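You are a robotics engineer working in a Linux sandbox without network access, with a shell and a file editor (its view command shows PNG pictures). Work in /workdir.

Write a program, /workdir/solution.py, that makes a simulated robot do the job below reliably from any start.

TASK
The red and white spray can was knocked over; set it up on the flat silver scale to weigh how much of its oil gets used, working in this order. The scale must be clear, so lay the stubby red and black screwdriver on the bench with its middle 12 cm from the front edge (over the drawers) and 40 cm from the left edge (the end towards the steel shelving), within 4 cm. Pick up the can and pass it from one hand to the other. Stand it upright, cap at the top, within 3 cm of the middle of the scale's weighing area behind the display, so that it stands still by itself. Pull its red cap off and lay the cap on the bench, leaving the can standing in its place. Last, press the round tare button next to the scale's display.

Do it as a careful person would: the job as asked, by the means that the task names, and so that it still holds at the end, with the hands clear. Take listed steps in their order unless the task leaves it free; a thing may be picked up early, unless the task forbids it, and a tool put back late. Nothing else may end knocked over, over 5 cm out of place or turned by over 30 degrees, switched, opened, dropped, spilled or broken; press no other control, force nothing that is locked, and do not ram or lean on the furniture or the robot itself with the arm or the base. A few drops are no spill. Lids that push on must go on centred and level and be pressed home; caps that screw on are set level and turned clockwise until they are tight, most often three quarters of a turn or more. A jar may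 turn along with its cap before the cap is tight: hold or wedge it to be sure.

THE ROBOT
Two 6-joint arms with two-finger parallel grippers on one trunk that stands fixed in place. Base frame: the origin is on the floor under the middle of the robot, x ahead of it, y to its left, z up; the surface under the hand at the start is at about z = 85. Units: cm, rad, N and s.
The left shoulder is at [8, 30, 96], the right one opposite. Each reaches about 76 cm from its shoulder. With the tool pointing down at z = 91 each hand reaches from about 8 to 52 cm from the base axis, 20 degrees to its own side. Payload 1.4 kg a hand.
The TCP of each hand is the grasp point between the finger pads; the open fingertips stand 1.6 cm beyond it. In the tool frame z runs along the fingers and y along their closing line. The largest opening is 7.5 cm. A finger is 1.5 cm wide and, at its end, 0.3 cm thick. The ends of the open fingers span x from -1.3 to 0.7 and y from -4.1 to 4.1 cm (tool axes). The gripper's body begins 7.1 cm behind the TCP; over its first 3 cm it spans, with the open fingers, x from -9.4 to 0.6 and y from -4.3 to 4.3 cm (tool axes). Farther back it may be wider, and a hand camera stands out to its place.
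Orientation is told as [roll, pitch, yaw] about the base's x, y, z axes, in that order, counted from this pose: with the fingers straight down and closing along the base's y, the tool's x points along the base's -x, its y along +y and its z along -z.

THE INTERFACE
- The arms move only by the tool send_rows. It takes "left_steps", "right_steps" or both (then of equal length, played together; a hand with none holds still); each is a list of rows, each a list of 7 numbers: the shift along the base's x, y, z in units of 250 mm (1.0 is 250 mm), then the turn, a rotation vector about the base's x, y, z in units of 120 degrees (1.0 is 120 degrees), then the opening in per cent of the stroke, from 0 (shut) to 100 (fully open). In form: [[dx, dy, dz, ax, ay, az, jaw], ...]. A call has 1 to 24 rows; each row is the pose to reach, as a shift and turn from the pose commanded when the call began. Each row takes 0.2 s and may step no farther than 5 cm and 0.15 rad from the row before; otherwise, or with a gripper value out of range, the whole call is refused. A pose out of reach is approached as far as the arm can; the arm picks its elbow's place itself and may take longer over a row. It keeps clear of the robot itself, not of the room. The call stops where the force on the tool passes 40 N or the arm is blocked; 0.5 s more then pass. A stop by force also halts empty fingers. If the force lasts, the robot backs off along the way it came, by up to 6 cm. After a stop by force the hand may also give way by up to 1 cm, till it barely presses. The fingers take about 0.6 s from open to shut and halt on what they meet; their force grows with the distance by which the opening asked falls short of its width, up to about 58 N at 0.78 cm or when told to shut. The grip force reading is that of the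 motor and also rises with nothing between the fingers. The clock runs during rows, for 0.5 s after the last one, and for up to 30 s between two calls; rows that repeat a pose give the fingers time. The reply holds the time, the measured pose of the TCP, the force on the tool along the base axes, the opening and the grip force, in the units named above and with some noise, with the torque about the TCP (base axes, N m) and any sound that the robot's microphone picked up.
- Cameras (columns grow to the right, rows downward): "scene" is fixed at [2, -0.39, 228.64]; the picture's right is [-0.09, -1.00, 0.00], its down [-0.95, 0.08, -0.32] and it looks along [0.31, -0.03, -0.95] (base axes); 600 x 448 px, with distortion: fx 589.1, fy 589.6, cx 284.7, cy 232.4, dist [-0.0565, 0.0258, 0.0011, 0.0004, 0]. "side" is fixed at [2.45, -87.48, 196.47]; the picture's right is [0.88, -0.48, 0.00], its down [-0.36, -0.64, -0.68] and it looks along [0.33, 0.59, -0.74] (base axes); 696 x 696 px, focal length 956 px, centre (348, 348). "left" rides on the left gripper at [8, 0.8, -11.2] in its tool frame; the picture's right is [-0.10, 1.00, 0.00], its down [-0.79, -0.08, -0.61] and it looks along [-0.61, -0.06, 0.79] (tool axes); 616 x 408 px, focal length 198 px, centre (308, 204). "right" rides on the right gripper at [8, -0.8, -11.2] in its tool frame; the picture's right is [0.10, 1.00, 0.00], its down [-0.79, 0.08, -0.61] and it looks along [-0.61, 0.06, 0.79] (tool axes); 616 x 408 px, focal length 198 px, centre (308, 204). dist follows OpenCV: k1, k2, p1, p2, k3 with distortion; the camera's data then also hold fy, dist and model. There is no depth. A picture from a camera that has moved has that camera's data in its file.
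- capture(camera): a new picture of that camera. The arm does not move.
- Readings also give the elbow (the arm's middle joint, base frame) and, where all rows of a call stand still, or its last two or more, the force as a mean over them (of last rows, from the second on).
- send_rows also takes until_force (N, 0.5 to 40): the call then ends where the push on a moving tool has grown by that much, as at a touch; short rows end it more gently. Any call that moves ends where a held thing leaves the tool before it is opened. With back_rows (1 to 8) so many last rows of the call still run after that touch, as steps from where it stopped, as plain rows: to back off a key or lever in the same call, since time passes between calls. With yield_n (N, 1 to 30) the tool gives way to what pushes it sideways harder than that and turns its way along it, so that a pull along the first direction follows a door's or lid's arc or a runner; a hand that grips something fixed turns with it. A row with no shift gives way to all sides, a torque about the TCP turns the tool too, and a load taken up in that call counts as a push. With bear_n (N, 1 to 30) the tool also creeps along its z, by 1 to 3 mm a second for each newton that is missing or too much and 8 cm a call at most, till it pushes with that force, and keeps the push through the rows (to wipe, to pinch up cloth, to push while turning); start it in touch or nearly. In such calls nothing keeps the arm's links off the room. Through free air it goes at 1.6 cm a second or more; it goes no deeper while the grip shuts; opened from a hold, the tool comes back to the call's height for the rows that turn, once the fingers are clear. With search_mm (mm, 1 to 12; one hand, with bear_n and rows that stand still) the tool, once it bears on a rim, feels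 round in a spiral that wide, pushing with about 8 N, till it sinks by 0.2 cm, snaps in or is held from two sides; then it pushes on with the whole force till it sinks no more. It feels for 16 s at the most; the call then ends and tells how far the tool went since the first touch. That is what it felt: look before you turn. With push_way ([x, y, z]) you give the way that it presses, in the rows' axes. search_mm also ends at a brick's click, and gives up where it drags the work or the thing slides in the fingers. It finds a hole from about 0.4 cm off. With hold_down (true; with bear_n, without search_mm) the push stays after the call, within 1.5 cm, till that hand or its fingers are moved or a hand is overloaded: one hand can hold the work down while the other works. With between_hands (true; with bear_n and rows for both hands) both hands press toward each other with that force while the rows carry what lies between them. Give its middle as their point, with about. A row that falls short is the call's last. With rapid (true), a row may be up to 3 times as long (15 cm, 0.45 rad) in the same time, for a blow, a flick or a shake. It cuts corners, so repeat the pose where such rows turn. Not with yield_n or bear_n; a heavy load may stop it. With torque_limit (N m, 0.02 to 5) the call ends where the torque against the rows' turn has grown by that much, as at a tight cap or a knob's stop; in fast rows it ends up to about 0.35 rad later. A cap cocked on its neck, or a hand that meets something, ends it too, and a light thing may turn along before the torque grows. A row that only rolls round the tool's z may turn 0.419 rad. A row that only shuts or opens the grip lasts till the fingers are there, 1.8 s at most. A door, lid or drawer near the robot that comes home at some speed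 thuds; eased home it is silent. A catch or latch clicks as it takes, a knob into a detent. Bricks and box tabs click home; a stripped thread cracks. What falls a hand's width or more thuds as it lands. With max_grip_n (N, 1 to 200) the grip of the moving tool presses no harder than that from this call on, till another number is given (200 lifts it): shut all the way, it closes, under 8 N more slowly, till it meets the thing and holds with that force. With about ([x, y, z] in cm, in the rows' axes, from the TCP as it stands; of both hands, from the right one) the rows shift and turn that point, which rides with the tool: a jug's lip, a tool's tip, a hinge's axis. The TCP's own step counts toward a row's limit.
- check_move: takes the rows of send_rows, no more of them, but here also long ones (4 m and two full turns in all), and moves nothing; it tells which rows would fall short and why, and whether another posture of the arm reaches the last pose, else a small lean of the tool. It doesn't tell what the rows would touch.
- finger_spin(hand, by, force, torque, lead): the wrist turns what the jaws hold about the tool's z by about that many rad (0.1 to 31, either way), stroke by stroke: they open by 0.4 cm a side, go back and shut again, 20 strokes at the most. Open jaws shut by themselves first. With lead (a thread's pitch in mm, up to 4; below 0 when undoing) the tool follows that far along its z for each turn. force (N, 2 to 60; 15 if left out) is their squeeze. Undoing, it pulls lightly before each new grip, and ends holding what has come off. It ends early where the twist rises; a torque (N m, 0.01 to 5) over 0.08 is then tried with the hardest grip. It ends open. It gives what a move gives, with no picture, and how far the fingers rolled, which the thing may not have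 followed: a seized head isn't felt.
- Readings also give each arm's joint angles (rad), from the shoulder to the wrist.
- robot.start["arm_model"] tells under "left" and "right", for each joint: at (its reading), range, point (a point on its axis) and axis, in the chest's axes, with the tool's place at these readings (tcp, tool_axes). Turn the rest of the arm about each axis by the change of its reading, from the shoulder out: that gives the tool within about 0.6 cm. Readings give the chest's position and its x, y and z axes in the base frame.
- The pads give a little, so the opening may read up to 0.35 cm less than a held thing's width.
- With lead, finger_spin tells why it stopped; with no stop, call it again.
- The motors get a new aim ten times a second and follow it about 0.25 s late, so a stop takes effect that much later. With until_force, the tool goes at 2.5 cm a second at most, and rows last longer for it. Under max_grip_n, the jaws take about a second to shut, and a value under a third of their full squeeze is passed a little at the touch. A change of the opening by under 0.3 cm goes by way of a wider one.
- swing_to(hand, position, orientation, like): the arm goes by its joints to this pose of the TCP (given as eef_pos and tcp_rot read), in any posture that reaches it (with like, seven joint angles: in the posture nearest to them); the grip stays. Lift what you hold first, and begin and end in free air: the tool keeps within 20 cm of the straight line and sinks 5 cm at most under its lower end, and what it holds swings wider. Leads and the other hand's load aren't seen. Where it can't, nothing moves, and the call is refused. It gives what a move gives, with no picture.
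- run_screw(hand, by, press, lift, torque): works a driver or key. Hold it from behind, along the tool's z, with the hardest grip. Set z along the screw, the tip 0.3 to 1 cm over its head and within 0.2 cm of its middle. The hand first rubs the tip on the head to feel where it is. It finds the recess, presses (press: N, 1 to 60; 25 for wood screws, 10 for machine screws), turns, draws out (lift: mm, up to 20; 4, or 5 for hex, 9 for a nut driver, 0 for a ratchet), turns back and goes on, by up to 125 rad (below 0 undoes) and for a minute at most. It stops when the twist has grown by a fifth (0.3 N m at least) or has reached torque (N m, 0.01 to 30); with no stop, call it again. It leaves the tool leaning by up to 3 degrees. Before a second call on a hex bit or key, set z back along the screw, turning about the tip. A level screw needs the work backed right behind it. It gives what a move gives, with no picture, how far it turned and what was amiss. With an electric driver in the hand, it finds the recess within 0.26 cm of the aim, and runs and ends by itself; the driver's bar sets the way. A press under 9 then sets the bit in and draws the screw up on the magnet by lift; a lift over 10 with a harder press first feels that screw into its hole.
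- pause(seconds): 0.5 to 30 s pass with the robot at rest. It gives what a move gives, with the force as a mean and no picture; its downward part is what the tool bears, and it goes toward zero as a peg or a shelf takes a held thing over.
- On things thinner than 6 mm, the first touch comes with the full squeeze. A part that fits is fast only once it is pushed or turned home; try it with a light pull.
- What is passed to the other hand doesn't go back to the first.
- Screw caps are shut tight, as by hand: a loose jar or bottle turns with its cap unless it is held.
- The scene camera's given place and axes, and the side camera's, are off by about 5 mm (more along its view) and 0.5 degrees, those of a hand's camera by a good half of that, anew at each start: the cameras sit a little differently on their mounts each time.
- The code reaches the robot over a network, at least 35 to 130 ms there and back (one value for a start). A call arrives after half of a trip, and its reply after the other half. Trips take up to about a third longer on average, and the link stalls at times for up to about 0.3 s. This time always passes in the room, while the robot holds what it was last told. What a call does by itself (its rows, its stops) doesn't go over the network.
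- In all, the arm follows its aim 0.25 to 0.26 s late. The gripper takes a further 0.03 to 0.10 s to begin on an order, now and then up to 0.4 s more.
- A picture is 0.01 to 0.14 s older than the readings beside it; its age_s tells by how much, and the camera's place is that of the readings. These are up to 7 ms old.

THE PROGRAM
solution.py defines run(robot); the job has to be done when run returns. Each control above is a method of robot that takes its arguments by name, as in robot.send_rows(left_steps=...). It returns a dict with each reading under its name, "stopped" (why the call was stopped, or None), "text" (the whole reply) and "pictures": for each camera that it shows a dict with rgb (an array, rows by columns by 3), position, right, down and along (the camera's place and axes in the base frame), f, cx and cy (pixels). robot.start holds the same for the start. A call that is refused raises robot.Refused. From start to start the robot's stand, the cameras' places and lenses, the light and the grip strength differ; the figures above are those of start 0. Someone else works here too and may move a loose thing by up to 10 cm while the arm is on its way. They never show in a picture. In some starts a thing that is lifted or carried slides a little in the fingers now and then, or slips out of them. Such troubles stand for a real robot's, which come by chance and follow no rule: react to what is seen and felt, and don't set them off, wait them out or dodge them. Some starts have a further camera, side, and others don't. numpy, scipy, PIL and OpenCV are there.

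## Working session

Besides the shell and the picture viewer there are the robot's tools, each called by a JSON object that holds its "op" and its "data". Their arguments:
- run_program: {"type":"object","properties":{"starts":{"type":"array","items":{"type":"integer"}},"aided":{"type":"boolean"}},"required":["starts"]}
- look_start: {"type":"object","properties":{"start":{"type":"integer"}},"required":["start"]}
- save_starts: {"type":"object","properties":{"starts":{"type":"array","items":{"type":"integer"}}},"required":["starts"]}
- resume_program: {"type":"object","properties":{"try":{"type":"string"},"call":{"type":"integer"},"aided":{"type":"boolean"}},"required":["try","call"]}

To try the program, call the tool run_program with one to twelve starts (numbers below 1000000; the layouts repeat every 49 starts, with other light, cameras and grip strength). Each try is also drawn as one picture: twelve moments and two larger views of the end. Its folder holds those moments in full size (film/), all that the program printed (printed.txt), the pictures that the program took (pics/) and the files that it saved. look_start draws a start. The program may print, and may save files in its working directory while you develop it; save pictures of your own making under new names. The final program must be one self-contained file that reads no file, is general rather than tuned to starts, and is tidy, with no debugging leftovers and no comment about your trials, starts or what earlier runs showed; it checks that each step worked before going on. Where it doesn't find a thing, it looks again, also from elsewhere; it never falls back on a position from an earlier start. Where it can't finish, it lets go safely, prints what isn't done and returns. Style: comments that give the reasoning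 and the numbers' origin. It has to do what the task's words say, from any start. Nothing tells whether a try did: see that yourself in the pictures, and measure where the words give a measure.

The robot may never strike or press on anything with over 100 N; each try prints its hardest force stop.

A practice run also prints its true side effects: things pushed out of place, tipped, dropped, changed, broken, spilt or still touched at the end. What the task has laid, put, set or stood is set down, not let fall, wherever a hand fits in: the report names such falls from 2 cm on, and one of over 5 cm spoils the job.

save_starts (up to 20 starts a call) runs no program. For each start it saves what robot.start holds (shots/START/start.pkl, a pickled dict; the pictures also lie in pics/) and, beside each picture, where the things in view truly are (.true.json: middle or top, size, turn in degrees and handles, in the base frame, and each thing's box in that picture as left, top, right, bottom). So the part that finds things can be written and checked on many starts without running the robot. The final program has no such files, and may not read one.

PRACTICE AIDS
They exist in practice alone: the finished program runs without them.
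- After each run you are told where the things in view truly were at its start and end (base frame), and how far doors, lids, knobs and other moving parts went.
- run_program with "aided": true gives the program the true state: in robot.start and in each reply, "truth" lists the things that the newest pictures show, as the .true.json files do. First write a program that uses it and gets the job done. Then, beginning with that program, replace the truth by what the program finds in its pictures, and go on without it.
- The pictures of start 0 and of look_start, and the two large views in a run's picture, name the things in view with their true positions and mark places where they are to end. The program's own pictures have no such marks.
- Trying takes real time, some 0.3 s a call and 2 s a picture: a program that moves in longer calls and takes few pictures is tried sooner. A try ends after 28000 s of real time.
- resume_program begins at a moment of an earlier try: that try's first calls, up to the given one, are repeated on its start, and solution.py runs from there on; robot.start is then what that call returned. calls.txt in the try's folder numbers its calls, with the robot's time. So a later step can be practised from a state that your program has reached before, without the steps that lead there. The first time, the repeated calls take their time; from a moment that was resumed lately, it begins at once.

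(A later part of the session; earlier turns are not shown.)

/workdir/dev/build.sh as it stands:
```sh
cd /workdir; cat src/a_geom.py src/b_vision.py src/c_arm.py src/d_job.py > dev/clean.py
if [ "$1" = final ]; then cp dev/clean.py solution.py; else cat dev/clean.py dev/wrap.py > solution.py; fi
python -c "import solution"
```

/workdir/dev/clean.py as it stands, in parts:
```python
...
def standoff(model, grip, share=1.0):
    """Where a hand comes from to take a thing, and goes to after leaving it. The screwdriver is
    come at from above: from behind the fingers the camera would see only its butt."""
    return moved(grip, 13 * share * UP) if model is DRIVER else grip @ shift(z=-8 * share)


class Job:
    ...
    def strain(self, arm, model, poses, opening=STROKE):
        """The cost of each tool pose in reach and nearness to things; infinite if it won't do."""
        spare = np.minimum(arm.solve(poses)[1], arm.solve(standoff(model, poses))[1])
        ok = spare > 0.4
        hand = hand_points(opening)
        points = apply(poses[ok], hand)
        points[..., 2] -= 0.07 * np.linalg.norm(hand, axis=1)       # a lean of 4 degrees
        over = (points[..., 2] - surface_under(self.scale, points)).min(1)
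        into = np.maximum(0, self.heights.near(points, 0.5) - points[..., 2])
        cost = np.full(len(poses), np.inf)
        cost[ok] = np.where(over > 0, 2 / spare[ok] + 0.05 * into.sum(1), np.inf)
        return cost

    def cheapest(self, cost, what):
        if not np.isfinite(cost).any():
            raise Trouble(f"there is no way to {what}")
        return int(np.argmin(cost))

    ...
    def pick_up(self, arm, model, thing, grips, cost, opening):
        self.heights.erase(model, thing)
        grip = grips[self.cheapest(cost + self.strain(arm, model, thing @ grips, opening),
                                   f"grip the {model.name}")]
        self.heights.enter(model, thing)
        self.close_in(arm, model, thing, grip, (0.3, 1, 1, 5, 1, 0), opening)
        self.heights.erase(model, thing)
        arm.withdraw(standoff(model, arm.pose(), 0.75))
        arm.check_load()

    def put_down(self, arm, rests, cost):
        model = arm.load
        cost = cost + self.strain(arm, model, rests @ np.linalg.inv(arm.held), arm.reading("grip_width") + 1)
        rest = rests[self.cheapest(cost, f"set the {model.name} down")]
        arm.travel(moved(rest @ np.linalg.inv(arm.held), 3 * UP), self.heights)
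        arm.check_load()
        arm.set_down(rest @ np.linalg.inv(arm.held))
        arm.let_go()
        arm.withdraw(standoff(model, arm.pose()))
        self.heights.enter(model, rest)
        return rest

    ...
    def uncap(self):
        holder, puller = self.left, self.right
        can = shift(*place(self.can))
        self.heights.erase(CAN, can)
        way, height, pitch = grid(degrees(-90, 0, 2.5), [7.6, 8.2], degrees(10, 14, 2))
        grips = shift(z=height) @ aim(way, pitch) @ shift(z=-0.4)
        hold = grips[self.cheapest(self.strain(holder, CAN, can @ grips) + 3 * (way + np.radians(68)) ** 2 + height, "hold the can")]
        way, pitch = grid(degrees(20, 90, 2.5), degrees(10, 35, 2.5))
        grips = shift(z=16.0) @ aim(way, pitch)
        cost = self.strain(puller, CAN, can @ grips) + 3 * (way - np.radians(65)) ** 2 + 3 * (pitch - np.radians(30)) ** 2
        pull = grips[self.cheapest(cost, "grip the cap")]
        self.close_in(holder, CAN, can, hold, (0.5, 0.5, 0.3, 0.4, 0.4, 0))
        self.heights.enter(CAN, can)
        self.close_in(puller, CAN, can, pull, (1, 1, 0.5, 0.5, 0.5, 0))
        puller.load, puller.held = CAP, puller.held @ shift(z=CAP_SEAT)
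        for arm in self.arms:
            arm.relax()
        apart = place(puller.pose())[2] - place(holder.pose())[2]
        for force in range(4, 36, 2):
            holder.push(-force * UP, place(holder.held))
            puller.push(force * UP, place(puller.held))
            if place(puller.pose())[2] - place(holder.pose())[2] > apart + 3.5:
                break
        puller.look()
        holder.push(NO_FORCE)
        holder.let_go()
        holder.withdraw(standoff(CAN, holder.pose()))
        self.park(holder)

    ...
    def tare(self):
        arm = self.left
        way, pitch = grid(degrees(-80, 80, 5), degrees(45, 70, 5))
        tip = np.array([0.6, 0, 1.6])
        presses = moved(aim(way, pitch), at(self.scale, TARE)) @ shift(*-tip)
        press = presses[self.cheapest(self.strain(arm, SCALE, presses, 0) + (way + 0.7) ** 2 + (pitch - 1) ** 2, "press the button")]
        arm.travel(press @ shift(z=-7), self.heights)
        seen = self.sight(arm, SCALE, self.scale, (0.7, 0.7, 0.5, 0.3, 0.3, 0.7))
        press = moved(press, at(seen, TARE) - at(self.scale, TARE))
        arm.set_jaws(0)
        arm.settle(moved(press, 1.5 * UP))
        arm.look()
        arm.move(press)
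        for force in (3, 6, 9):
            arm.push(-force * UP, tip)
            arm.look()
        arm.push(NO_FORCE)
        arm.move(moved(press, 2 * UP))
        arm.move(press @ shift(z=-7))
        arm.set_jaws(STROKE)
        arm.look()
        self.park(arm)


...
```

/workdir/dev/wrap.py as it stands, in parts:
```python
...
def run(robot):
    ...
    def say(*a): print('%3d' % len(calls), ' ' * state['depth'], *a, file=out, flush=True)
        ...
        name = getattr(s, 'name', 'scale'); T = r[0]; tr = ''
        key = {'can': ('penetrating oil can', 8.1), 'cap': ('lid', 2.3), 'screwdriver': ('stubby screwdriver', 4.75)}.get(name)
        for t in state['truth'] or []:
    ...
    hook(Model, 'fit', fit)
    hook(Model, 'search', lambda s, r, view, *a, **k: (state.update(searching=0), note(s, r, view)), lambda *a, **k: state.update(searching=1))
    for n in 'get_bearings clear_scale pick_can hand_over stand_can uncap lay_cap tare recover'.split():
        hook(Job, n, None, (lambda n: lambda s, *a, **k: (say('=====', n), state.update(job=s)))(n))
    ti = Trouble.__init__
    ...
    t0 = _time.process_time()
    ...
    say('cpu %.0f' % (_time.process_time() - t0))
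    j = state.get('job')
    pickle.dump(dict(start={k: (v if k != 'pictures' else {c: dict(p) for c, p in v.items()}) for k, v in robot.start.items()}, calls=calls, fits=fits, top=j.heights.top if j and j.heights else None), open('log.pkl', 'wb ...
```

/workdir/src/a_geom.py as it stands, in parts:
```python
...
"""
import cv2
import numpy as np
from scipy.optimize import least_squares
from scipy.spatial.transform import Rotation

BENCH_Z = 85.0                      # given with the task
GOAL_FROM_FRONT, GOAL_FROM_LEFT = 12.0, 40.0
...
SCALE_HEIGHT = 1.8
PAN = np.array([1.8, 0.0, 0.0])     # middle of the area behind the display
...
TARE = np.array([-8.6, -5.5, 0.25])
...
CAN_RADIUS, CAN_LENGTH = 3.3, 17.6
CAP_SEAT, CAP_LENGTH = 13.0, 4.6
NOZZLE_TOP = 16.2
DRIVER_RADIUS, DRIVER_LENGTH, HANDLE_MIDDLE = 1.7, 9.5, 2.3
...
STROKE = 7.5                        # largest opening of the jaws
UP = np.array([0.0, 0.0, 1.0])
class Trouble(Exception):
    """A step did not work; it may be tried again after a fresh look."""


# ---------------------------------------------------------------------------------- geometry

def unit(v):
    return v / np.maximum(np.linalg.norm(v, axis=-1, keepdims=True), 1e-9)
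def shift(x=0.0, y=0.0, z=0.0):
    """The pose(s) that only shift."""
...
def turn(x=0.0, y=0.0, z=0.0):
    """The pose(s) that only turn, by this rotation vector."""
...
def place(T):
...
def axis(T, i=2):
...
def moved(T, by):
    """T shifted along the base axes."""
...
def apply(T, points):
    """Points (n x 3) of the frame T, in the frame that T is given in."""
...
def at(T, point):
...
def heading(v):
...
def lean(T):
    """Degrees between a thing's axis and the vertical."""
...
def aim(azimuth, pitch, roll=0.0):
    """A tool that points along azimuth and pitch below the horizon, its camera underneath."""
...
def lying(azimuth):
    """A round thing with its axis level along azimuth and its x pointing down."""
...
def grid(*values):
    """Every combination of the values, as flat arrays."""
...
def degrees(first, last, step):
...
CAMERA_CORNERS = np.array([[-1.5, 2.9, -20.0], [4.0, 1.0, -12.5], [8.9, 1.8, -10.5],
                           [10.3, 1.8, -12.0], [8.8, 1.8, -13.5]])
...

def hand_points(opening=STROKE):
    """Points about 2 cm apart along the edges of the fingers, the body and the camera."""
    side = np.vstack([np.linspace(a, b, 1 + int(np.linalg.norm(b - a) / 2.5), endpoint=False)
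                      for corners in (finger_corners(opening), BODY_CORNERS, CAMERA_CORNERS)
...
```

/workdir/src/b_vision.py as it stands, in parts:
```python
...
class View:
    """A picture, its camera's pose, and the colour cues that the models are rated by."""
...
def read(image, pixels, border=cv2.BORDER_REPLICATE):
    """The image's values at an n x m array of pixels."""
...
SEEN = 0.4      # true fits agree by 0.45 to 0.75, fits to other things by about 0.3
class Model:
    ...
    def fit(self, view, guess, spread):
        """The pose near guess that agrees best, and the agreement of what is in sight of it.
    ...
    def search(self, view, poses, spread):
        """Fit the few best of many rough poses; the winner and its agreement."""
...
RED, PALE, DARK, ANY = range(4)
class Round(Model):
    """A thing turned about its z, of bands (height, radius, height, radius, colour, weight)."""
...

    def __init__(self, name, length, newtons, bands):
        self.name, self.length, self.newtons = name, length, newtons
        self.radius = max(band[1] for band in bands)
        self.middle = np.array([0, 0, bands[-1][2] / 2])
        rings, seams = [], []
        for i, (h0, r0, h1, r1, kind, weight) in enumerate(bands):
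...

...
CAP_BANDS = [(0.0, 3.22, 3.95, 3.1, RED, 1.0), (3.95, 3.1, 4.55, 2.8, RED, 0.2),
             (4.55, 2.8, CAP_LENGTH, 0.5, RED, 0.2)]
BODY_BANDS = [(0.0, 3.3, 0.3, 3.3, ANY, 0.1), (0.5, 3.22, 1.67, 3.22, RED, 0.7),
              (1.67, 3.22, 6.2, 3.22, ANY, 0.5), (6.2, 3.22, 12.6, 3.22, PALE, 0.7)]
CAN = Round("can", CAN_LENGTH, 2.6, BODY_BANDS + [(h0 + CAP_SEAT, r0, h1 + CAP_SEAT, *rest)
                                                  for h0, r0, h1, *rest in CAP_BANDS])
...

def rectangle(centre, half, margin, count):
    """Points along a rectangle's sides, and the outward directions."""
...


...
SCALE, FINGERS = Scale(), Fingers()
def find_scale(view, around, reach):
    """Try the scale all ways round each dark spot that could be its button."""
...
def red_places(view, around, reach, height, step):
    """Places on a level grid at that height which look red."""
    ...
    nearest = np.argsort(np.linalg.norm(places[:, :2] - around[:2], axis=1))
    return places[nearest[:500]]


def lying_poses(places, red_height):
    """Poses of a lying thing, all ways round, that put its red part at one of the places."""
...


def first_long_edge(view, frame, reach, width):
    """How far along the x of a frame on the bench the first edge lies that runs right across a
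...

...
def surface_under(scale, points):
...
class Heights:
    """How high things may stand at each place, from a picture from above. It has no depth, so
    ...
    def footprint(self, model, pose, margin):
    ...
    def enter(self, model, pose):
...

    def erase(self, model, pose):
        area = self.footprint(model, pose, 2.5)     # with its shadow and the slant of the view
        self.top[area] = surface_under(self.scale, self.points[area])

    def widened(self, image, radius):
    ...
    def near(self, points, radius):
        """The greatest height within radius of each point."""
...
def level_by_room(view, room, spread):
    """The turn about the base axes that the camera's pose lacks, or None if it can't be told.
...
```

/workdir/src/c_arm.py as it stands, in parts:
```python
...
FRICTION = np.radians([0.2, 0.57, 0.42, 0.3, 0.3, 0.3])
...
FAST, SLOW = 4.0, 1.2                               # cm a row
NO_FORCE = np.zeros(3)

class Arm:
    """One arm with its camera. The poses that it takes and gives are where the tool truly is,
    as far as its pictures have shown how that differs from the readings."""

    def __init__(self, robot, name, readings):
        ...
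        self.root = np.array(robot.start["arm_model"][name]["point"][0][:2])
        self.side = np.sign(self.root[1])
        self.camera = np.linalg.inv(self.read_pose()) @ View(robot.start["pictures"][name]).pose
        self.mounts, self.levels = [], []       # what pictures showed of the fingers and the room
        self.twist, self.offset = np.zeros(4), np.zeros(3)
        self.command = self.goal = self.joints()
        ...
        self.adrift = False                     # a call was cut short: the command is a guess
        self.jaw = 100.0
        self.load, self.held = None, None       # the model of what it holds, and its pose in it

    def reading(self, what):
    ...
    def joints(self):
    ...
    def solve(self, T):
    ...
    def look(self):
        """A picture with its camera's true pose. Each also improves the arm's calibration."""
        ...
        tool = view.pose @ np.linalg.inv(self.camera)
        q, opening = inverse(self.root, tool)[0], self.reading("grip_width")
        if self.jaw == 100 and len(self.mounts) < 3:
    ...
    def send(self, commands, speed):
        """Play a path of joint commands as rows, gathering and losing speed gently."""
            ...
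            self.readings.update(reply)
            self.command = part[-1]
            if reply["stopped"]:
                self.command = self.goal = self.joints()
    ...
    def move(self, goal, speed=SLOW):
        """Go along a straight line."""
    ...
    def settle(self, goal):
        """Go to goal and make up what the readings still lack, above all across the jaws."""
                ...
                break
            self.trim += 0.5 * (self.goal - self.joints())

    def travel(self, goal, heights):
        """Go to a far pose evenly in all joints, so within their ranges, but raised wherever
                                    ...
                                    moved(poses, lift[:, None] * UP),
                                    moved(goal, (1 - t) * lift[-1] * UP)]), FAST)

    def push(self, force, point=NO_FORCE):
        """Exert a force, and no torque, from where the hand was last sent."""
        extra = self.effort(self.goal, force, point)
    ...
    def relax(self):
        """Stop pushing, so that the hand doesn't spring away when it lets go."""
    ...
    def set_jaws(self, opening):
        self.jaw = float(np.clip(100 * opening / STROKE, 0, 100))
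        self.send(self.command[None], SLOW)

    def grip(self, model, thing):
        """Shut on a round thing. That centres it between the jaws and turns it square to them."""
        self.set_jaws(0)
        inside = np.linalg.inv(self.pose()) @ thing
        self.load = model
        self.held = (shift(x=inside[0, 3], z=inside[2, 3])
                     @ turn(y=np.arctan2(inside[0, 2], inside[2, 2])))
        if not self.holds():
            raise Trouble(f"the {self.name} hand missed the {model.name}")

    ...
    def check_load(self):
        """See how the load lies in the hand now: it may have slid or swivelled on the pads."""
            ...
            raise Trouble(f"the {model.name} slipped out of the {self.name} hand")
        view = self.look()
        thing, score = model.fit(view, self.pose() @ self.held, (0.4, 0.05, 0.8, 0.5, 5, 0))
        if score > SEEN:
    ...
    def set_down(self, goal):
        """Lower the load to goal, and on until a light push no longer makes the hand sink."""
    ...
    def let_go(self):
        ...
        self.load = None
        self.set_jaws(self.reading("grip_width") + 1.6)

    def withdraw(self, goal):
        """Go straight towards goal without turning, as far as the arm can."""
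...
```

```bash
cd /workdir; cat > src/d_job.py <<'E'


# ------------------------------------------------------------------- looking, taking, leaving

WORK_AREA, WORK_REACH = np.array([55.0, 0.0, BENCH_Z]), 65.0    # takes in all that hands reach
NEAR = 0.56     # share of the standoff at which the fingertips have almost reached the can
ALL_ROUND = degrees(0, 355, 5)


def standoff(model, grip, share=1.0):
    """Where a hand comes from to take a thing, and goes to after leaving it."""
    if model is DRIVER:     # thin and near the end of the reach: a short, steep way will do
        return moved(grip @ shift(z=-4 * share), 2.5 * share * UP)
    return grip @ shift(z=-8 * share)


def apart(a, b):
    """The distance between two places, seen from above."""
    return np.linalg.norm((a - b)[..., :2], axis=-1)


def hands_gap(poses, other):
    """The least distance between an open hand at each of the poses and one at other."""
    points = hand_points(STROKE, 0.7)
    return KDTree(apply(other, points)).query(apply(poses, points))[0].min(-1)


def at_least(value, limit):
    """A cost that rises as a distance comes down to its limit, and is infinite below it."""
    return np.where(value > limit, 2 / np.maximum(value, limit), np.inf)


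def cheapest(cost, what):
    if not np.isfinite(cost).any():
        raise NoWay(f"there is no way to {what}")
    return np.unravel_index(np.argmin(cost), np.shape(cost))


class Bench:
    """What is known of the bench, and the ways to find, take and leave things on it."""

    def __init__(self, robot):
        self.robot = robot
        readings = dict(robot.start)
        self.arms = [Arm(robot, name, readings) for name in ("left", "right")]
        self.scene_offset = np.zeros(3)
        self.scale = self.heights = None
        self.front = None       # a frame on the front edge, its x pointing onto the bench
        self.left_at = {}       # where each thing was set down and last seen

    def scene_view(self):
        view = View(self.robot.capture(camera="scene")["pictures"]["scene"])
        view.pose = moved(view.pose, self.scene_offset)
        return view

    def park(self, arm):
        if apart(place(arm.pose()), place(arm.home)) > 4:
            arm.travel(arm.home, self.heights)

    def look_at(self, arm, point):
        """A hand's picture of a place, from as near as the arm allows. With these distances the
        place lies between the fingertips and the picture's edge."""
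        back, pitch = grid(np.arange(10, 60, 2.0), degrees(50, 60, 5))
        way = heading(point[:2] - arm.root)
        poses = shift(*point[:2], BENCH_Z + 18) @ turn(z=way) @ shift(x=-back) @ aim(0, pitch)
        cost = self.strain(arm, None, poses) + 0.1 * back - 3 * pitch
        arm.travel(poses[cheapest(cost, "look there")], self.heights)
        return arm.look()

    def views(self, around):
        """Pictures to search: from above with the arms out of the way, then by the free hands."""
        free = [arm for arm in self.arms if not arm.load]
        for arm in free:
            self.park(arm)
        view = self.scene_view()
        if SCALE.fit(view, self.scale, (0.2, 0.2, 0, 0, 0, 0.5))[1] < SEEN:
            scale, score = find_scale(view, place(self.scale), 30)
            if score > SEEN:
                self.scale = scale
        self.heights = Heights(view, self.scale, self.front)
        for model, pose in self.left_at.items():
            self.heights.enter(model, pose)
        yield view
        for arm in free:
            for point in (around, WORK_AREA + [0, 30 * arm.side, 0]):
                yield self.look_at(arm, point)
            self.park(arm)

    def find(self, model):
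        around = place(self.left_at.get(model, self.scale))
        for view in self.views(around):
            thing, score = find_resting(view, model, WORK_AREA, WORK_REACH, self.scale)
            if score > SEEN:
                return thing
        raise Trouble(f"the {model.name} is nowhere to be seen")

    def sight(self, arm, model, guess, spread):
        """Measure a thing that should be in front of a hand."""
        thing, score = model.fit(arm.look(), guess, spread)
        if score < SEEN or apart(at(thing, model.middle), at(guess, model.middle)) > 2.5:
            raise Trouble(f"the {arm.name} hand doesn't see the {model.name} where it was")
        return thing

    def strain(self, arm, model, poses, opening=STROKE):
        """The cost of each tool pose in reach and nearness to things; infinite if it won't do."""
        cost = at_least(arm.solve(poses)[1], 0.4)
        ok = np.isfinite(cost)
        if ok.any():
            hand = hand_points(opening)
            points = apply(poses[ok], hand)
            points[..., 2] -= 0.07 * np.linalg.norm(hand, axis=1)   # allow for 4 degrees of lean
            over = (points[..., 2] - surface_under(self.scale, points)).min(1)
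            into = np.maximum(0, self.heights.near(points, 0.5) - points[..., 2]).sum(1)
            reach = np.maximum(cost[ok], at_least(arm.solve(standoff(model, poses[ok]))[1], 0.4))
            cost[ok] = np.where(over > 0, reach + 0.05 * into, np.inf)
        return cost

    def close_in(self, arm, model, thing, grip, spread):
        """Take hold of a thing at grip (in its frame), and tell where it was. What almost fills
        the jaws is measured twice more on the way in."""
        arm.set_jaws(model.opening)
        arm.travel(standoff(model, thing @ grip), self.heights)
        if model is not DRIVER:
            thing = self.sight(arm, model, thing, spread)
            arm.move(standoff(model, thing @ grip))
            arm.move(standoff(model, thing @ grip, NEAR))
            thing = self.sight(arm, model, thing, np.array(spread) / 2)
        arm.settle(standoff(model, thing @ grip, NEAR))
        arm.settle(thing @ grip)
        arm.grip(model, thing)
        return thing

    def pick_up(self, model, thing, options):
        """Lift a thing with the best of options(arm, thing): grips and their costs."""
        def best(arms, thing):
            heights = self.heights
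            self.heights = heights.without(model, thing)
            grips, costs = zip(*(options(arm, thing) for arm in arms))
            costs = [cost + self.strain(arm, model, thing @ some, model.opening)
                     + 20 * axis(thing @ some, 1)[:, 2] ** 2        # both fingers equally high
                     for arm, some, cost in zip(arms, grips, costs)]
            self.heights = heights
            hand, grip = cheapest(np.array(costs), f"grip the {model.name}")
            return arms[hand], grips[hand][grip]

        self.heights.enter(model, thing)
        arm = best(self.arms, thing)[0]
        for other in self.arms:
            if other is not arm:
                self.park(other)
        middle = at(thing, model.middle)
        thing, score = model.fit(self.look_at(arm, middle), thing, resting_spread(thing, 0.3))
        if score < SEEN or apart(at(thing, model.middle), middle) > 2.5:
            raise Trouble(f"the {model.name} is no longer where it was")
        self.close_in(arm, model, thing, best([arm], thing)[1], 0.6 * resting_spread(thing, 0.4))
        self.left_at.pop(model, None)
        self.heights = self.heights.without(model, thing)
        if lean(thing) < 45:
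            arm.withdraw(moved(arm.pose(), 3 * UP))
        else:
            arm.withdraw(standoff(model, arm.pose(), 0.7))
        arm.check_load()
        return arm

    def rests(self, arm, places, slopes, step=5):
        """Ways to leave a hand's load with its middle over one of the places, the jaws level and
        its axis at one of the slopes from the vertical, and their costs. A slope that is no
        quarter turn lets it tip the last bit; that is for where the camera needs the room."""
        model = arm.load
        which, way, slope = grid(np.arange(len(places)), degrees(0, 360 - step, step), slopes)
        poses = turn(z=way) @ turn(y=slope) @ shift(z=-model.length / 2)
        lowest = (np.minimum(place(poses)[:, 2], at(poses, 2 * model.middle)[:, 2])
                  - model.radius * abs(np.sin(slope)))
        poses = moved(poses, places[which] - lowest[:, None] * UP)
        opening = min(STROKE, arm.reading("grip_width") + LEEWAY)
        return poses, (4 * abs(np.sin(2 * slope))
                       + self.strain(arm, model, poses @ np.linalg.inv(arm.held), opening))

    def free_rests(self, arm):
        """The same on bare bench, with a hand's breadth to other things and to the edge."""
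        model = arm.load
        x, y = grid(np.arange(8, 30, 2.0), np.arange(-45, 46, 3.0))
        places = apply(self.front, np.c_[x, y, 0 * x])
        places = places[self.heights.near(places, model.radius + 2) == BENCH_Z]
        if not len(places):
            raise NoWay(f"there is no room for the {model.name}")
        poses, cost = self.rests(arm, places, np.radians(model.slopes), 15)
        poses, cost = poses[np.isfinite(cost)], cost[np.isfinite(cost)]
        line = apply(poses, np.linspace(0, model.length, 7)[:, None] * UP)
        for margin, price in ((1.5, np.inf), (3.5, 1.0), (5.5, 0.5)):
            cost[(self.heights.near(line, model.radius + margin) > BENCH_Z).any(1)] += price
        inside = ((line - place(self.front)) @ axis(self.front, 0)).min(1, initial=np.inf)
        return poses, cost + 4 * at_least(inside - model.radius, 2)

    def put_down(self, arm, rests, cost):
        model = arm.load
        rest = rests[cheapest(cost, f"set the {model.name} down")]
        arm.travel(moved(rest @ np.linalg.inv(arm.held), 3 * UP), self.heights)
        arm.check_load()
        arm.set_down(rest @ np.linalg.inv(arm.held))
        arm.let_go()
        self.left_at[model] = rest
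        self.heights.enter(model, rest)
        arm.withdraw(standoff(model, arm.pose()))

    def recover(self):
        """After trouble, take the hands that carry nothing out of the way."""
        for arm in self.arms:
            if not arm.holds() and apart(place(arm.pose()), place(arm.home)) > 4:
                arm.let_go()
                arm.withdraw(standoff(None, arm.pose()))
                self.park(arm)


# ----------------------------------------------------------------------------------- the job

def driver_grips(arm, driver):
    """Pinches of the handle with the fingers' ends. Far out the hand can't be turned square to
    the handle; the pads hold it askew as well."""
    end, skew, pitch, roll = grid([0, np.pi], degrees(-30, 30, 2.5), degrees(32.5, 90, 2.5),
                                  degrees(-10, 10, 5))
    grips = np.linalg.inv(driver) @ moved(aim(heading(axis(driver)) + end + skew, pitch, roll),
                                          at(driver, HANDLE_MIDDLE * UP)) @ shift(0.1, 0, -0.7)
    return grips, 14 * axis(grips, 1)[:, 2] ** 2 + 4 * (pitch - 1) ** 2


def cap_grips(arm, cap):
    """Grips of a loose cap, from any side."""
    around, pitch, roll = grid(ALL_ROUND, degrees(-80, 80, 10), [0, np.pi])
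    return shift(z=CAP_LENGTH / 2) @ aim(around, pitch, roll), 0 * around


class Job(Bench):
    """The task's steps. Each goes on from how things stand, and tells whether it sees its aim
    reached; if not, it is called again."""

    def __init__(self, robot):
        super().__init__(robot)
        self.goal = None                    # of the screwdriver
        self.giver = self.taker = None
        self.passed = False                 # the can has changed hands
        self.can = CAN                      # the model that it matches now

    def get_bearings(self):
        for arm in self.arms:
            arm.move(moved(arm.pose(), [1, 0, 99 - place(arm.pose())[2]]), FAST)
            arm.move(arm.home, FAST)
        view = self.scene_view()
        lack = level_by_room(view, np.eye(4), np.radians([0.3, 0.3, 8]))
        room = turn(z=-lack[2])
        self.scale, score = find_scale(view, WORK_AREA, 35)
        origin = moved(room, [*place(self.scale)[:2], BENCH_Z])
        depth = first_long_edge(view, origin @ turn(z=np.pi), 50, (-35, 35))
        self.front = origin @ shift(x=-depth)
        self.heights = Heights(view, self.scale, self.front)
        for arm in self.arms:
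            arm.room = room
            arm.look()
            seen, score = SCALE.fit(self.look_at(arm, place(self.scale)), self.scale, (1, 1, 0.6, 0.2, 0.2, 0.7))
            arm.offset += place(self.scale) - place(seen)
            self.park(arm)
        self.scene_offset = -np.mean([arm.offset for arm in self.arms], axis=0) * [1, 1, 0]
        self.scale, self.front = (moved(T, self.scene_offset) for T in (self.scale, self.front))
        for arm in self.arms:
            arm.offset += self.scene_offset
        view = self.arms[0].look()
        width = first_long_edge(view, self.front @ shift(y=12) @ turn(z=np.pi / 2), 90, (-20, -2))
        depth = first_long_edge(view, self.front @ shift(10, 12 + width) @ turn(z=np.pi), 20, (2, 45))
        self.goal = at(self.front, [10 - depth + GOAL_FROM_FRONT, 12 + width - GOAL_FROM_LEFT, 0])
        return True

    def hand_with(self, model):
        return next((arm for arm in self.arms if arm.holds() and arm.load is model), None)

    def clear_scale(self):
        arm = self.hand_with(DRIVER)
        if not arm:
            driver = self.find(DRIVER)
            if DRIVER in self.left_at and apart(at(driver, DRIVER_LENGTH / 2 * UP), self.goal) < 2.5:
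                return True
            arm = self.pick_up(DRIVER, driver, driver_grips)
        self.put_down(arm, *self.rests(arm, self.goal[None], np.radians(DRIVER.slopes)))
        return False

    def can_grips(self, arm, can):
        """The giver leaves room on the can for the taker; the taker needs its camera, which
        hangs towards the foot, to stay above the foot. Any other grip is a last resort."""
        height, around, pitch, roll = grid([4.5, 8.0, 10.5, 12.0], ALL_ROUND, degrees(-50, 15, 5),
                                           [0, np.pi])
        grips = shift(z=height) @ aim(around, np.where(roll, -pitch, pitch), roll)
        if self.passed:
            lowest = apply(grips, CAMERA_CORNERS)[..., 2].min(1)
            serves = (arm is self.taker) & (roll == 0) & (lowest > 0)
            cost = 3 * (pitch - 0.2) ** 2 + 0.2 * abs(height - 10.5)
        else:
            serves = (arm is self.giver) & (abs(height - 8.25) > 3)
            cost = 3 * (pitch + 0.35) ** 2 + roll + 0.5 * height
        return grips, np.where(serves, cost, 30 + pitch ** 2 + 0.5 * abs(height - 8))

    def hand_over(self):
        giver, taker = self.giver, self.taker

        def takings():      # from the side that faces away from the giver
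            given = np.linalg.inv(giver.held)
            height, around = grid(np.arange(7.6, 12, 0.5), degrees(130, 230, 10))
            grips = shift(z=height) @ aim(heading(axis(given)) + around, np.radians(12))
            return grips, 2 * at_least(hands_gap(grips, given), 1) + 0.3 * (height - 10.6) ** 2

        # Midway between the arms and well over the bench, in case the can slips.
        inward, nod, spin, high = grid(degrees(0, 90, 10), degrees(-90, 90, 30),
                                       degrees(0, 350, 10), [19.0, 22.0])
        cans = (shift(place(self.front)[0] + 13, 3 * taker.side, BENCH_Z + high) @ turn(y=nod)
                @ turn(x=-taker.side * inward) @ turn(z=spin) @ shift(*-CAN.middle))
        cost = (self.strain(giver, CAN, cans @ np.linalg.inv(giver.held))
                + 2 * (inward - 0.35) ** 2 + nod ** 2 + 0.1 * high)
        best = np.argsort(cost)[:120]
        grips, grip_cost = takings()
        cost = cost[best, None] + grip_cost + self.strain(taker, CAN, cans[best, None] @ grips)
        goal = cans[best[cheapest(cost, "pass the can")[0]]] @ np.linalg.inv(giver.held)
        giver.travel(goal, self.heights)
        giver.settle(goal)
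        giver.check_load()

        can = giver.pose() @ giver.held
        grips, cost = takings()
        grip = grips[cheapest(cost + self.strain(taker, CAN, can @ grips), "take the can over")]
        self.close_in(taker, CAN, can, grip, (1, 1, 1, 3, 3, 0))
        taker.move(taker.pose())    # it takes up the weight
        giver.let_go()
        self.passed = True
        giver.withdraw(standoff(CAN, giver.pose()))
        self.park(giver)
        taker.check_load()

    def can_in_place(self, can):
        if self.can in self.left_at:
            self.left_at[self.can] = can
            return lean(can) < 10 and apart(place(can), at(self.scale, PAN)) < 2
        return False

    def stand_can(self):
        arm = self.hand_with(self.can)
        if not arm:
            can = self.find(self.can)
            if self.can_in_place(can):
                return True
            if not self.giver:
                self.giver, self.taker = sorted(self.arms, key=lambda a: -a.side * place(can)[1])
            arm = self.pick_up(self.can, can, self.can_grips)
        try:
            if arm is self.giver and not self.passed:
                self.hand_over()
                arm = self.taker
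            if arm is not self.taker or not self.passed:
                raise NoWay("the can is in the wrong hand")
            self.put_down(arm, *self.rests(arm, at(self.scale, PAN)[None], [0.0]))
        except NoWay:
            # Lay it where the hand whose turn it is can get the grip that it needs.
            grip = shift(z=10.5) @ aim(0, 0.1) if self.passed else shift(z=4.5) @ aim(0, -0.35)
            rests, cost = self.free_rests(arm)
            cans = moved(lying(heading(axis(rests))), place(rests))
            self.put_down(arm, rests, cost + self.strain(
                self.taker if self.passed else self.giver, CAN, cans @ grip))
            return False
        can = self.left_at[self.can]
        return self.can_in_place(self.sight(arm, self.can, can, resting_spread(can, 0.3)))

    def pull_cap(self):
        holder, puller = self.taker, self.giver
        can = shift(*place(self.left_at[CAN]))
        heights = self.heights
        self.heights = heights.without(CAN, can)
        way, pitch = grid(-holder.side * degrees(20, 90, 2.5), degrees(10, 14, 2))
        holds = shift(z=7.6) @ aim(way, pitch) @ shift(z=-0.4)
        hold = holds[cheapest(self.strain(holder, CAN, can @ holds) + 3 * (abs(way) - 1.2) ** 2, "hold the can")]
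        way, pitch = grid(-puller.side * degrees(20, 90, 2.5), degrees(10, 35, 2.5))
        pulls = shift(z=16.0) @ aim(way, pitch)
        cost = (self.strain(puller, CAN, can @ pulls) + self.strain(puller, CAN, can @ shift(z=4) @ pulls)
                + 2 * at_least(hands_gap(pulls, hold), 0.5) + 3 * (abs(way) - 1.1) ** 2 + 3 * (pitch - 0.6) ** 2)
        pull = pulls[cheapest(cost, "grip the cap")]
        can = self.close_in(holder, CAN, can, hold, 0.6 * resting_spread(can, 0.3))
        self.heights = heights
        self.close_in(puller, CAN, can, pull, resting_spread(can, 0.3))
        for arm in self.arms:
            arm.load = None
            arm.relax()
        start = place(puller.pose())[2]
        for force in np.arange(4, 25, 1.5):
            holder.push(-(force + 1) * UP, place(holder.held))
            puller.push(force * UP, place(puller.held))
            if place(puller.pose())[2] > start + 2.5:
                break
        else:
            raise Trouble("the cap doesn't come off")
        puller.load, puller.held = CAP, puller.held @ shift(z=CAP_SEAT)
        self.can, self.left_at[OPEN_CAN] = OPEN_CAN, self.left_at.pop(CAN)
        holder.push(np.zeros(3), place(holder.held))
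        holder.let_go()
        holder.withdraw(standoff(CAN, holder.pose()))
        self.park(holder)
        puller.check_load()
        return True

    def lay_cap(self):
        arm = self.hand_with(CAP) or self.pick_up(CAP, self.find(CAP), cap_grips)
        self.put_down(arm, *self.free_rests(arm))
        self.sight(arm, CAP, self.left_at[CAP], (1, 1, 0.5, 8, 8, 0))
        return True

    def tare(self):
        arm = self.arms[0]
        way, pitch = grid(degrees(-80, 80, 5), degrees(45, 70, 5))
        tip = np.array([0.6, 0, 1.6])
        presses = moved(aim(way, pitch), TARE) @ shift(*-tip)
        press = presses[cheapest(self.strain(arm, SCALE, self.scale @ presses, 0) + (way + 0.7) ** 2 + (pitch - 1) ** 2, "press the button")]
        arm.set_jaws(0)
        arm.travel(standoff(SCALE, self.scale @ press), self.heights)
        press = self.sight(arm, SCALE, self.scale, (0.5, 0.5, 0.4, 0.3, 0.3, 0.7)) @ press
        arm.settle(moved(press, 1.5 * UP))
        arm.move(press)
        for force in (3, 6, 9):
            arm.push(-force * UP, tip)
            if "click" in arm.heard:
                break
        arm.move(moved(press, 2 * UP))
        arm.move(standoff(SCALE, press))
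        arm.look()
        self.park(arm)
        return "click" in arm.heard

    def work(self, step):
        for _ in range(6):
            try:
                if step():
                    return
            except Trouble as trouble:
                print(f"Trying again: {trouble}.")
                self.recover()
        raise Trouble("it failed too often")


def run(robot):
    job = Job(robot)
    for step in (job.get_bearings, job.clear_scale, job.stand_can, job.pull_cap, job.lay_cap,
                 job.clear_scale, job.stand_can, job.tare):
        job.work(step)
E
python - <<'E'
def sub(f,*pairs):
    s=open('/workdir/'+f).read()
    for a,b in pairs:
        assert s.count(a)==1,(f,a,s.count(a)); s=s.replace(a,b)
    open('/workdir/'+f,'w').write(s)
open('/workdir/dev/ed.py','w').write('''def sub(f,*pairs):
    s=open('/workdir/'+f).read()
    for a,b in pairs:
        assert s.count(a)==1,(f,a,s.count(a)); s=s.replace(a,b)
    open('/workdir/'+f,'w').write(s)
def between(f,a,b,new):
    s=open('/workdir/'+f).read(); i=s.index(a); j=s.index(b,i) if b else len(s)
    open('/workdir/'+f,'w').write(s[:i]+new+s[j:])
''')
exec(open('/workdir/dev/ed.py').read())
sub('src/a_geom.py',
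('from scipy.spatial.transform','from scipy.spatial import KDTree\nfrom scipy.spatial.transform'),
('''fresh look."""
''','''fresh look."""


class NoWay(Trouble):
    """None of the poses that would serve is in reach and clear."""
'''),
('def hand_points(opening=STROKE):\n    """Points about 2 cm apart along','def hand_points(opening, step=2.5):\n    """Points at most step apart along'),
('/ 2.5), endpoint','/ step), endpoint'))
sub('src/b_vision.py',
('''    def __init__(self, name, length, newtons, bands):
        self.name, self.length, self.newtons = name, length, newtons
''','''    def __init__(self, name, bands, length, newtons, red_height, slopes):
        self.name, self.length, self.newtons = name, length, newtons
        self.red_height = red_height        # of the red part that it is found by
        self.slopes = slopes                # degrees from upright at which it may be let go
'''),
('''        self.middle = np.array([0, 0, bands[-1][2] / 2])
''','''        self.opening = min(STROKE, 2 * self.radius + 3)
        self.middle = np.array([0, 0, bands[-1][2] / 2])
'''),
('''    def erase(self, model, pose):
        area = self.footprint(model, pose, 2.5)     # with its shadow and the slant of the view
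        self.top[area] = surface_under(self.scale, self.points[area])
''','''    def without(self, model, pose):
        area = self.footprint(model, pose, 2.5)     # with its shadow and the slant of the view
        other = copy.copy(self)
        other.top = np.float32(np.where(area, surface_under(self.scale, self.points), self.top))
        return other
'''))
sub('src/a_geom.py',('import cv2\n','import copy\n\nimport cv2\n'))
between('src/b_vision.py','CAN = Round(','def rectangle','''DRIVER_BANDS = [(0.0, 0.3, 0.5, 1.25, RED, 0.4), (0.5, 1.25, 0.92, 1.73, RED, 0.4),
                (0.92, 1.73, 2.4, 1.7, DARK, 0.6), (2.4, 1.7, 4.07, 1.35, DARK, 0.5),
                (4.07, 1.15, 5.15, 1.1, RED, 0.6)]
CAN_BANDS = BODY_BANDS + [(h0 + CAP_SEAT, r0, h1 + CAP_SEAT, *rest) for h0, r0, h1, *rest in CAP_BANDS]
CAN = Round("can", CAN_BANDS, CAN_LENGTH, newtons=3.1, red_height=15.3, slopes=[-90, 90])
OPEN_CAN = Round("can", BODY_BANDS, NOZZLE_TOP, newtons=3.0, red_height=1.1, slopes=[-90, 90])
CAP = Round("cap", CAP_BANDS, CAP_LENGTH, newtons=0.1, red_height=2.3, slopes=range(-180, 180, 5))
DRIVER = Round("screwdriver", DRIVER_BANDS, DRIVER_LENGTH, newtons=0.8, red_height=4.6,
               slopes=[-102, -98, -94, -90, 90, 94, 98, 102])


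''')
between('src/b_vision.py','def lying_poses','def first_long_edge','''def resting_spread(pose, doubt=0.0):
    """How far off a thing on a level surface may be. doubt is the share of that which is allowed
    for the ways in which the surface holds it."""
    if 45 < lean(pose) < 135:
        return np.array([doubt, 0.8, 0.8, 5, 4 * doubt, 0])
    return np.array([0.8, 0.8, doubt, 2 * doubt, 2 * doubt, 0])


def find_resting(view, model, around, reach, scale):
    """Search for a thing that lies or stands on the bench or the scale: try it in every way that
    puts its red part on something red."""
    step = model.radius / 3
    lies, stands = [], []
    for level in (BENCH_Z, BENCH_Z + SCALE_HEIGHT):
        places = red_places(view, around, reach, level + model.radius, step)
        which, yaw = grid(np.arange(len(places)), np.arange(36))
        poses = moved((lying(degrees(0, 350, 10)) @ shift(z=-model.red_height))[yaw], places[which])
        lies.append(poses[surface_under(scale, at(poses, model.middle)) == level])
        if model is not DRIVER:
            places = red_places(view, around, reach, level + model.red_height, step)
            if model is OPEN_CAN:       # its red is only a band: the axis lies behind that
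                places = places + model.radius * unit((places - place(view.pose)) * [1, 1, 0])
            places = places[surface_under(scale, places) == level]
            stands.append(shift(*(places - model.red_height * UP).T))
    found = [model.search(view, poses, resting_spread(poses[0]))
             for poses in map(np.concatenate, filter(None, (lies, stands))) if len(poses)]
    return max(found, key=lambda result: result[1], default=(None, 0.0))


''')
sub('src/b_vision.py',('return places[nearest[:500]]','return places[nearest[:900]]'))
sub('src/c_arm.py',
('NO_FORCE = np.zeros(3)','LEEWAY = 1.6                                        # the jaws open by this much to let go'),
('point=NO_FORCE','point'),
('''        self.side = np.sign(self.root[1])
''','''        self.side = np.sign(self.root[1])
        # Out of the scene camera's way and over all that stands on the bench.
        self.home = moved(aim(0.35 * self.side, 1.05), [31, 40 * self.side, BENCH_Z + 20])
'''),
('''        self.jaw = 100.0
''','''        self.jaw = 100.0
        self.heard = ""
'''),
('''            self.command = part[-1]
''','''            self.heard += str(reply.get("heard") or "")
            self.command = part[-1]
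'''),
('''                break
            self.trim +=''','''                break
            if np.linalg.norm(place(error)) > 1.5:
                raise Trouble(f"the {self.name} hand is held up by something")
            self.trim +='''),
('''(1 - t) * lift[-1] * UP)]), FAST)
''','''(1 - t) * lift[-1] * UP)]), FAST)
        if self.adrift and not self.load:       # after a free move the readings tell the command
            self.command, self.adrift = self.joints() + self.way * FRICTION, False
'''),
('''        self.jaw = float(np.clip(100 * opening / STROKE, 0, 100))
        self.send(self.command[None], SLOW)
''','''        jaw = float(np.clip(100 * opening / STROKE, 0, 100))
        if jaw != self.jaw:
            self.jaw = jaw
            self.send(self.command[None], SLOW)
'''),
('"grip_width") + 1.6)','"grip_width") + LEEWAY)'),
('''        view = self.look()
        thing, score''','''        if model is DRIVER:     # the camera sees nothing but its butt
            return
        view = self.look()
        thing, score'''))
between('src/c_arm.py','    def grip(','        if not self.holds():','''    def grip(self, model, thing):
        """Shut on a round thing. The jaws centre the can and the cap and turn them square."""
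        self.set_jaws(0)
        inside = np.linalg.inv(self.pose()) @ thing
        x, y, z = axis(inside)
        skew, off = (-np.arcsin(y), inside[1, 3]) if model is DRIVER else (0.0, 0.0)
        self.load = model
        self.held = shift(inside[0, 3], off, inside[2, 3]) @ turn(y=np.arctan2(x, z)) @ turn(x=skew)
''')
sub('dev/wrap.py',('pick_can hand_over stand_can uncap','hand_over stand_can pull_cap'),
("    j = state.get('job')\n","    j = state.get('job'); say('goal', j.goal, 'offs', [a.offset for a in j.arms], 'twists', [np.degrees(a.twist) for a in j.arms])\n"))
E
sh dev/build.sh
```

```text
(no output)
```

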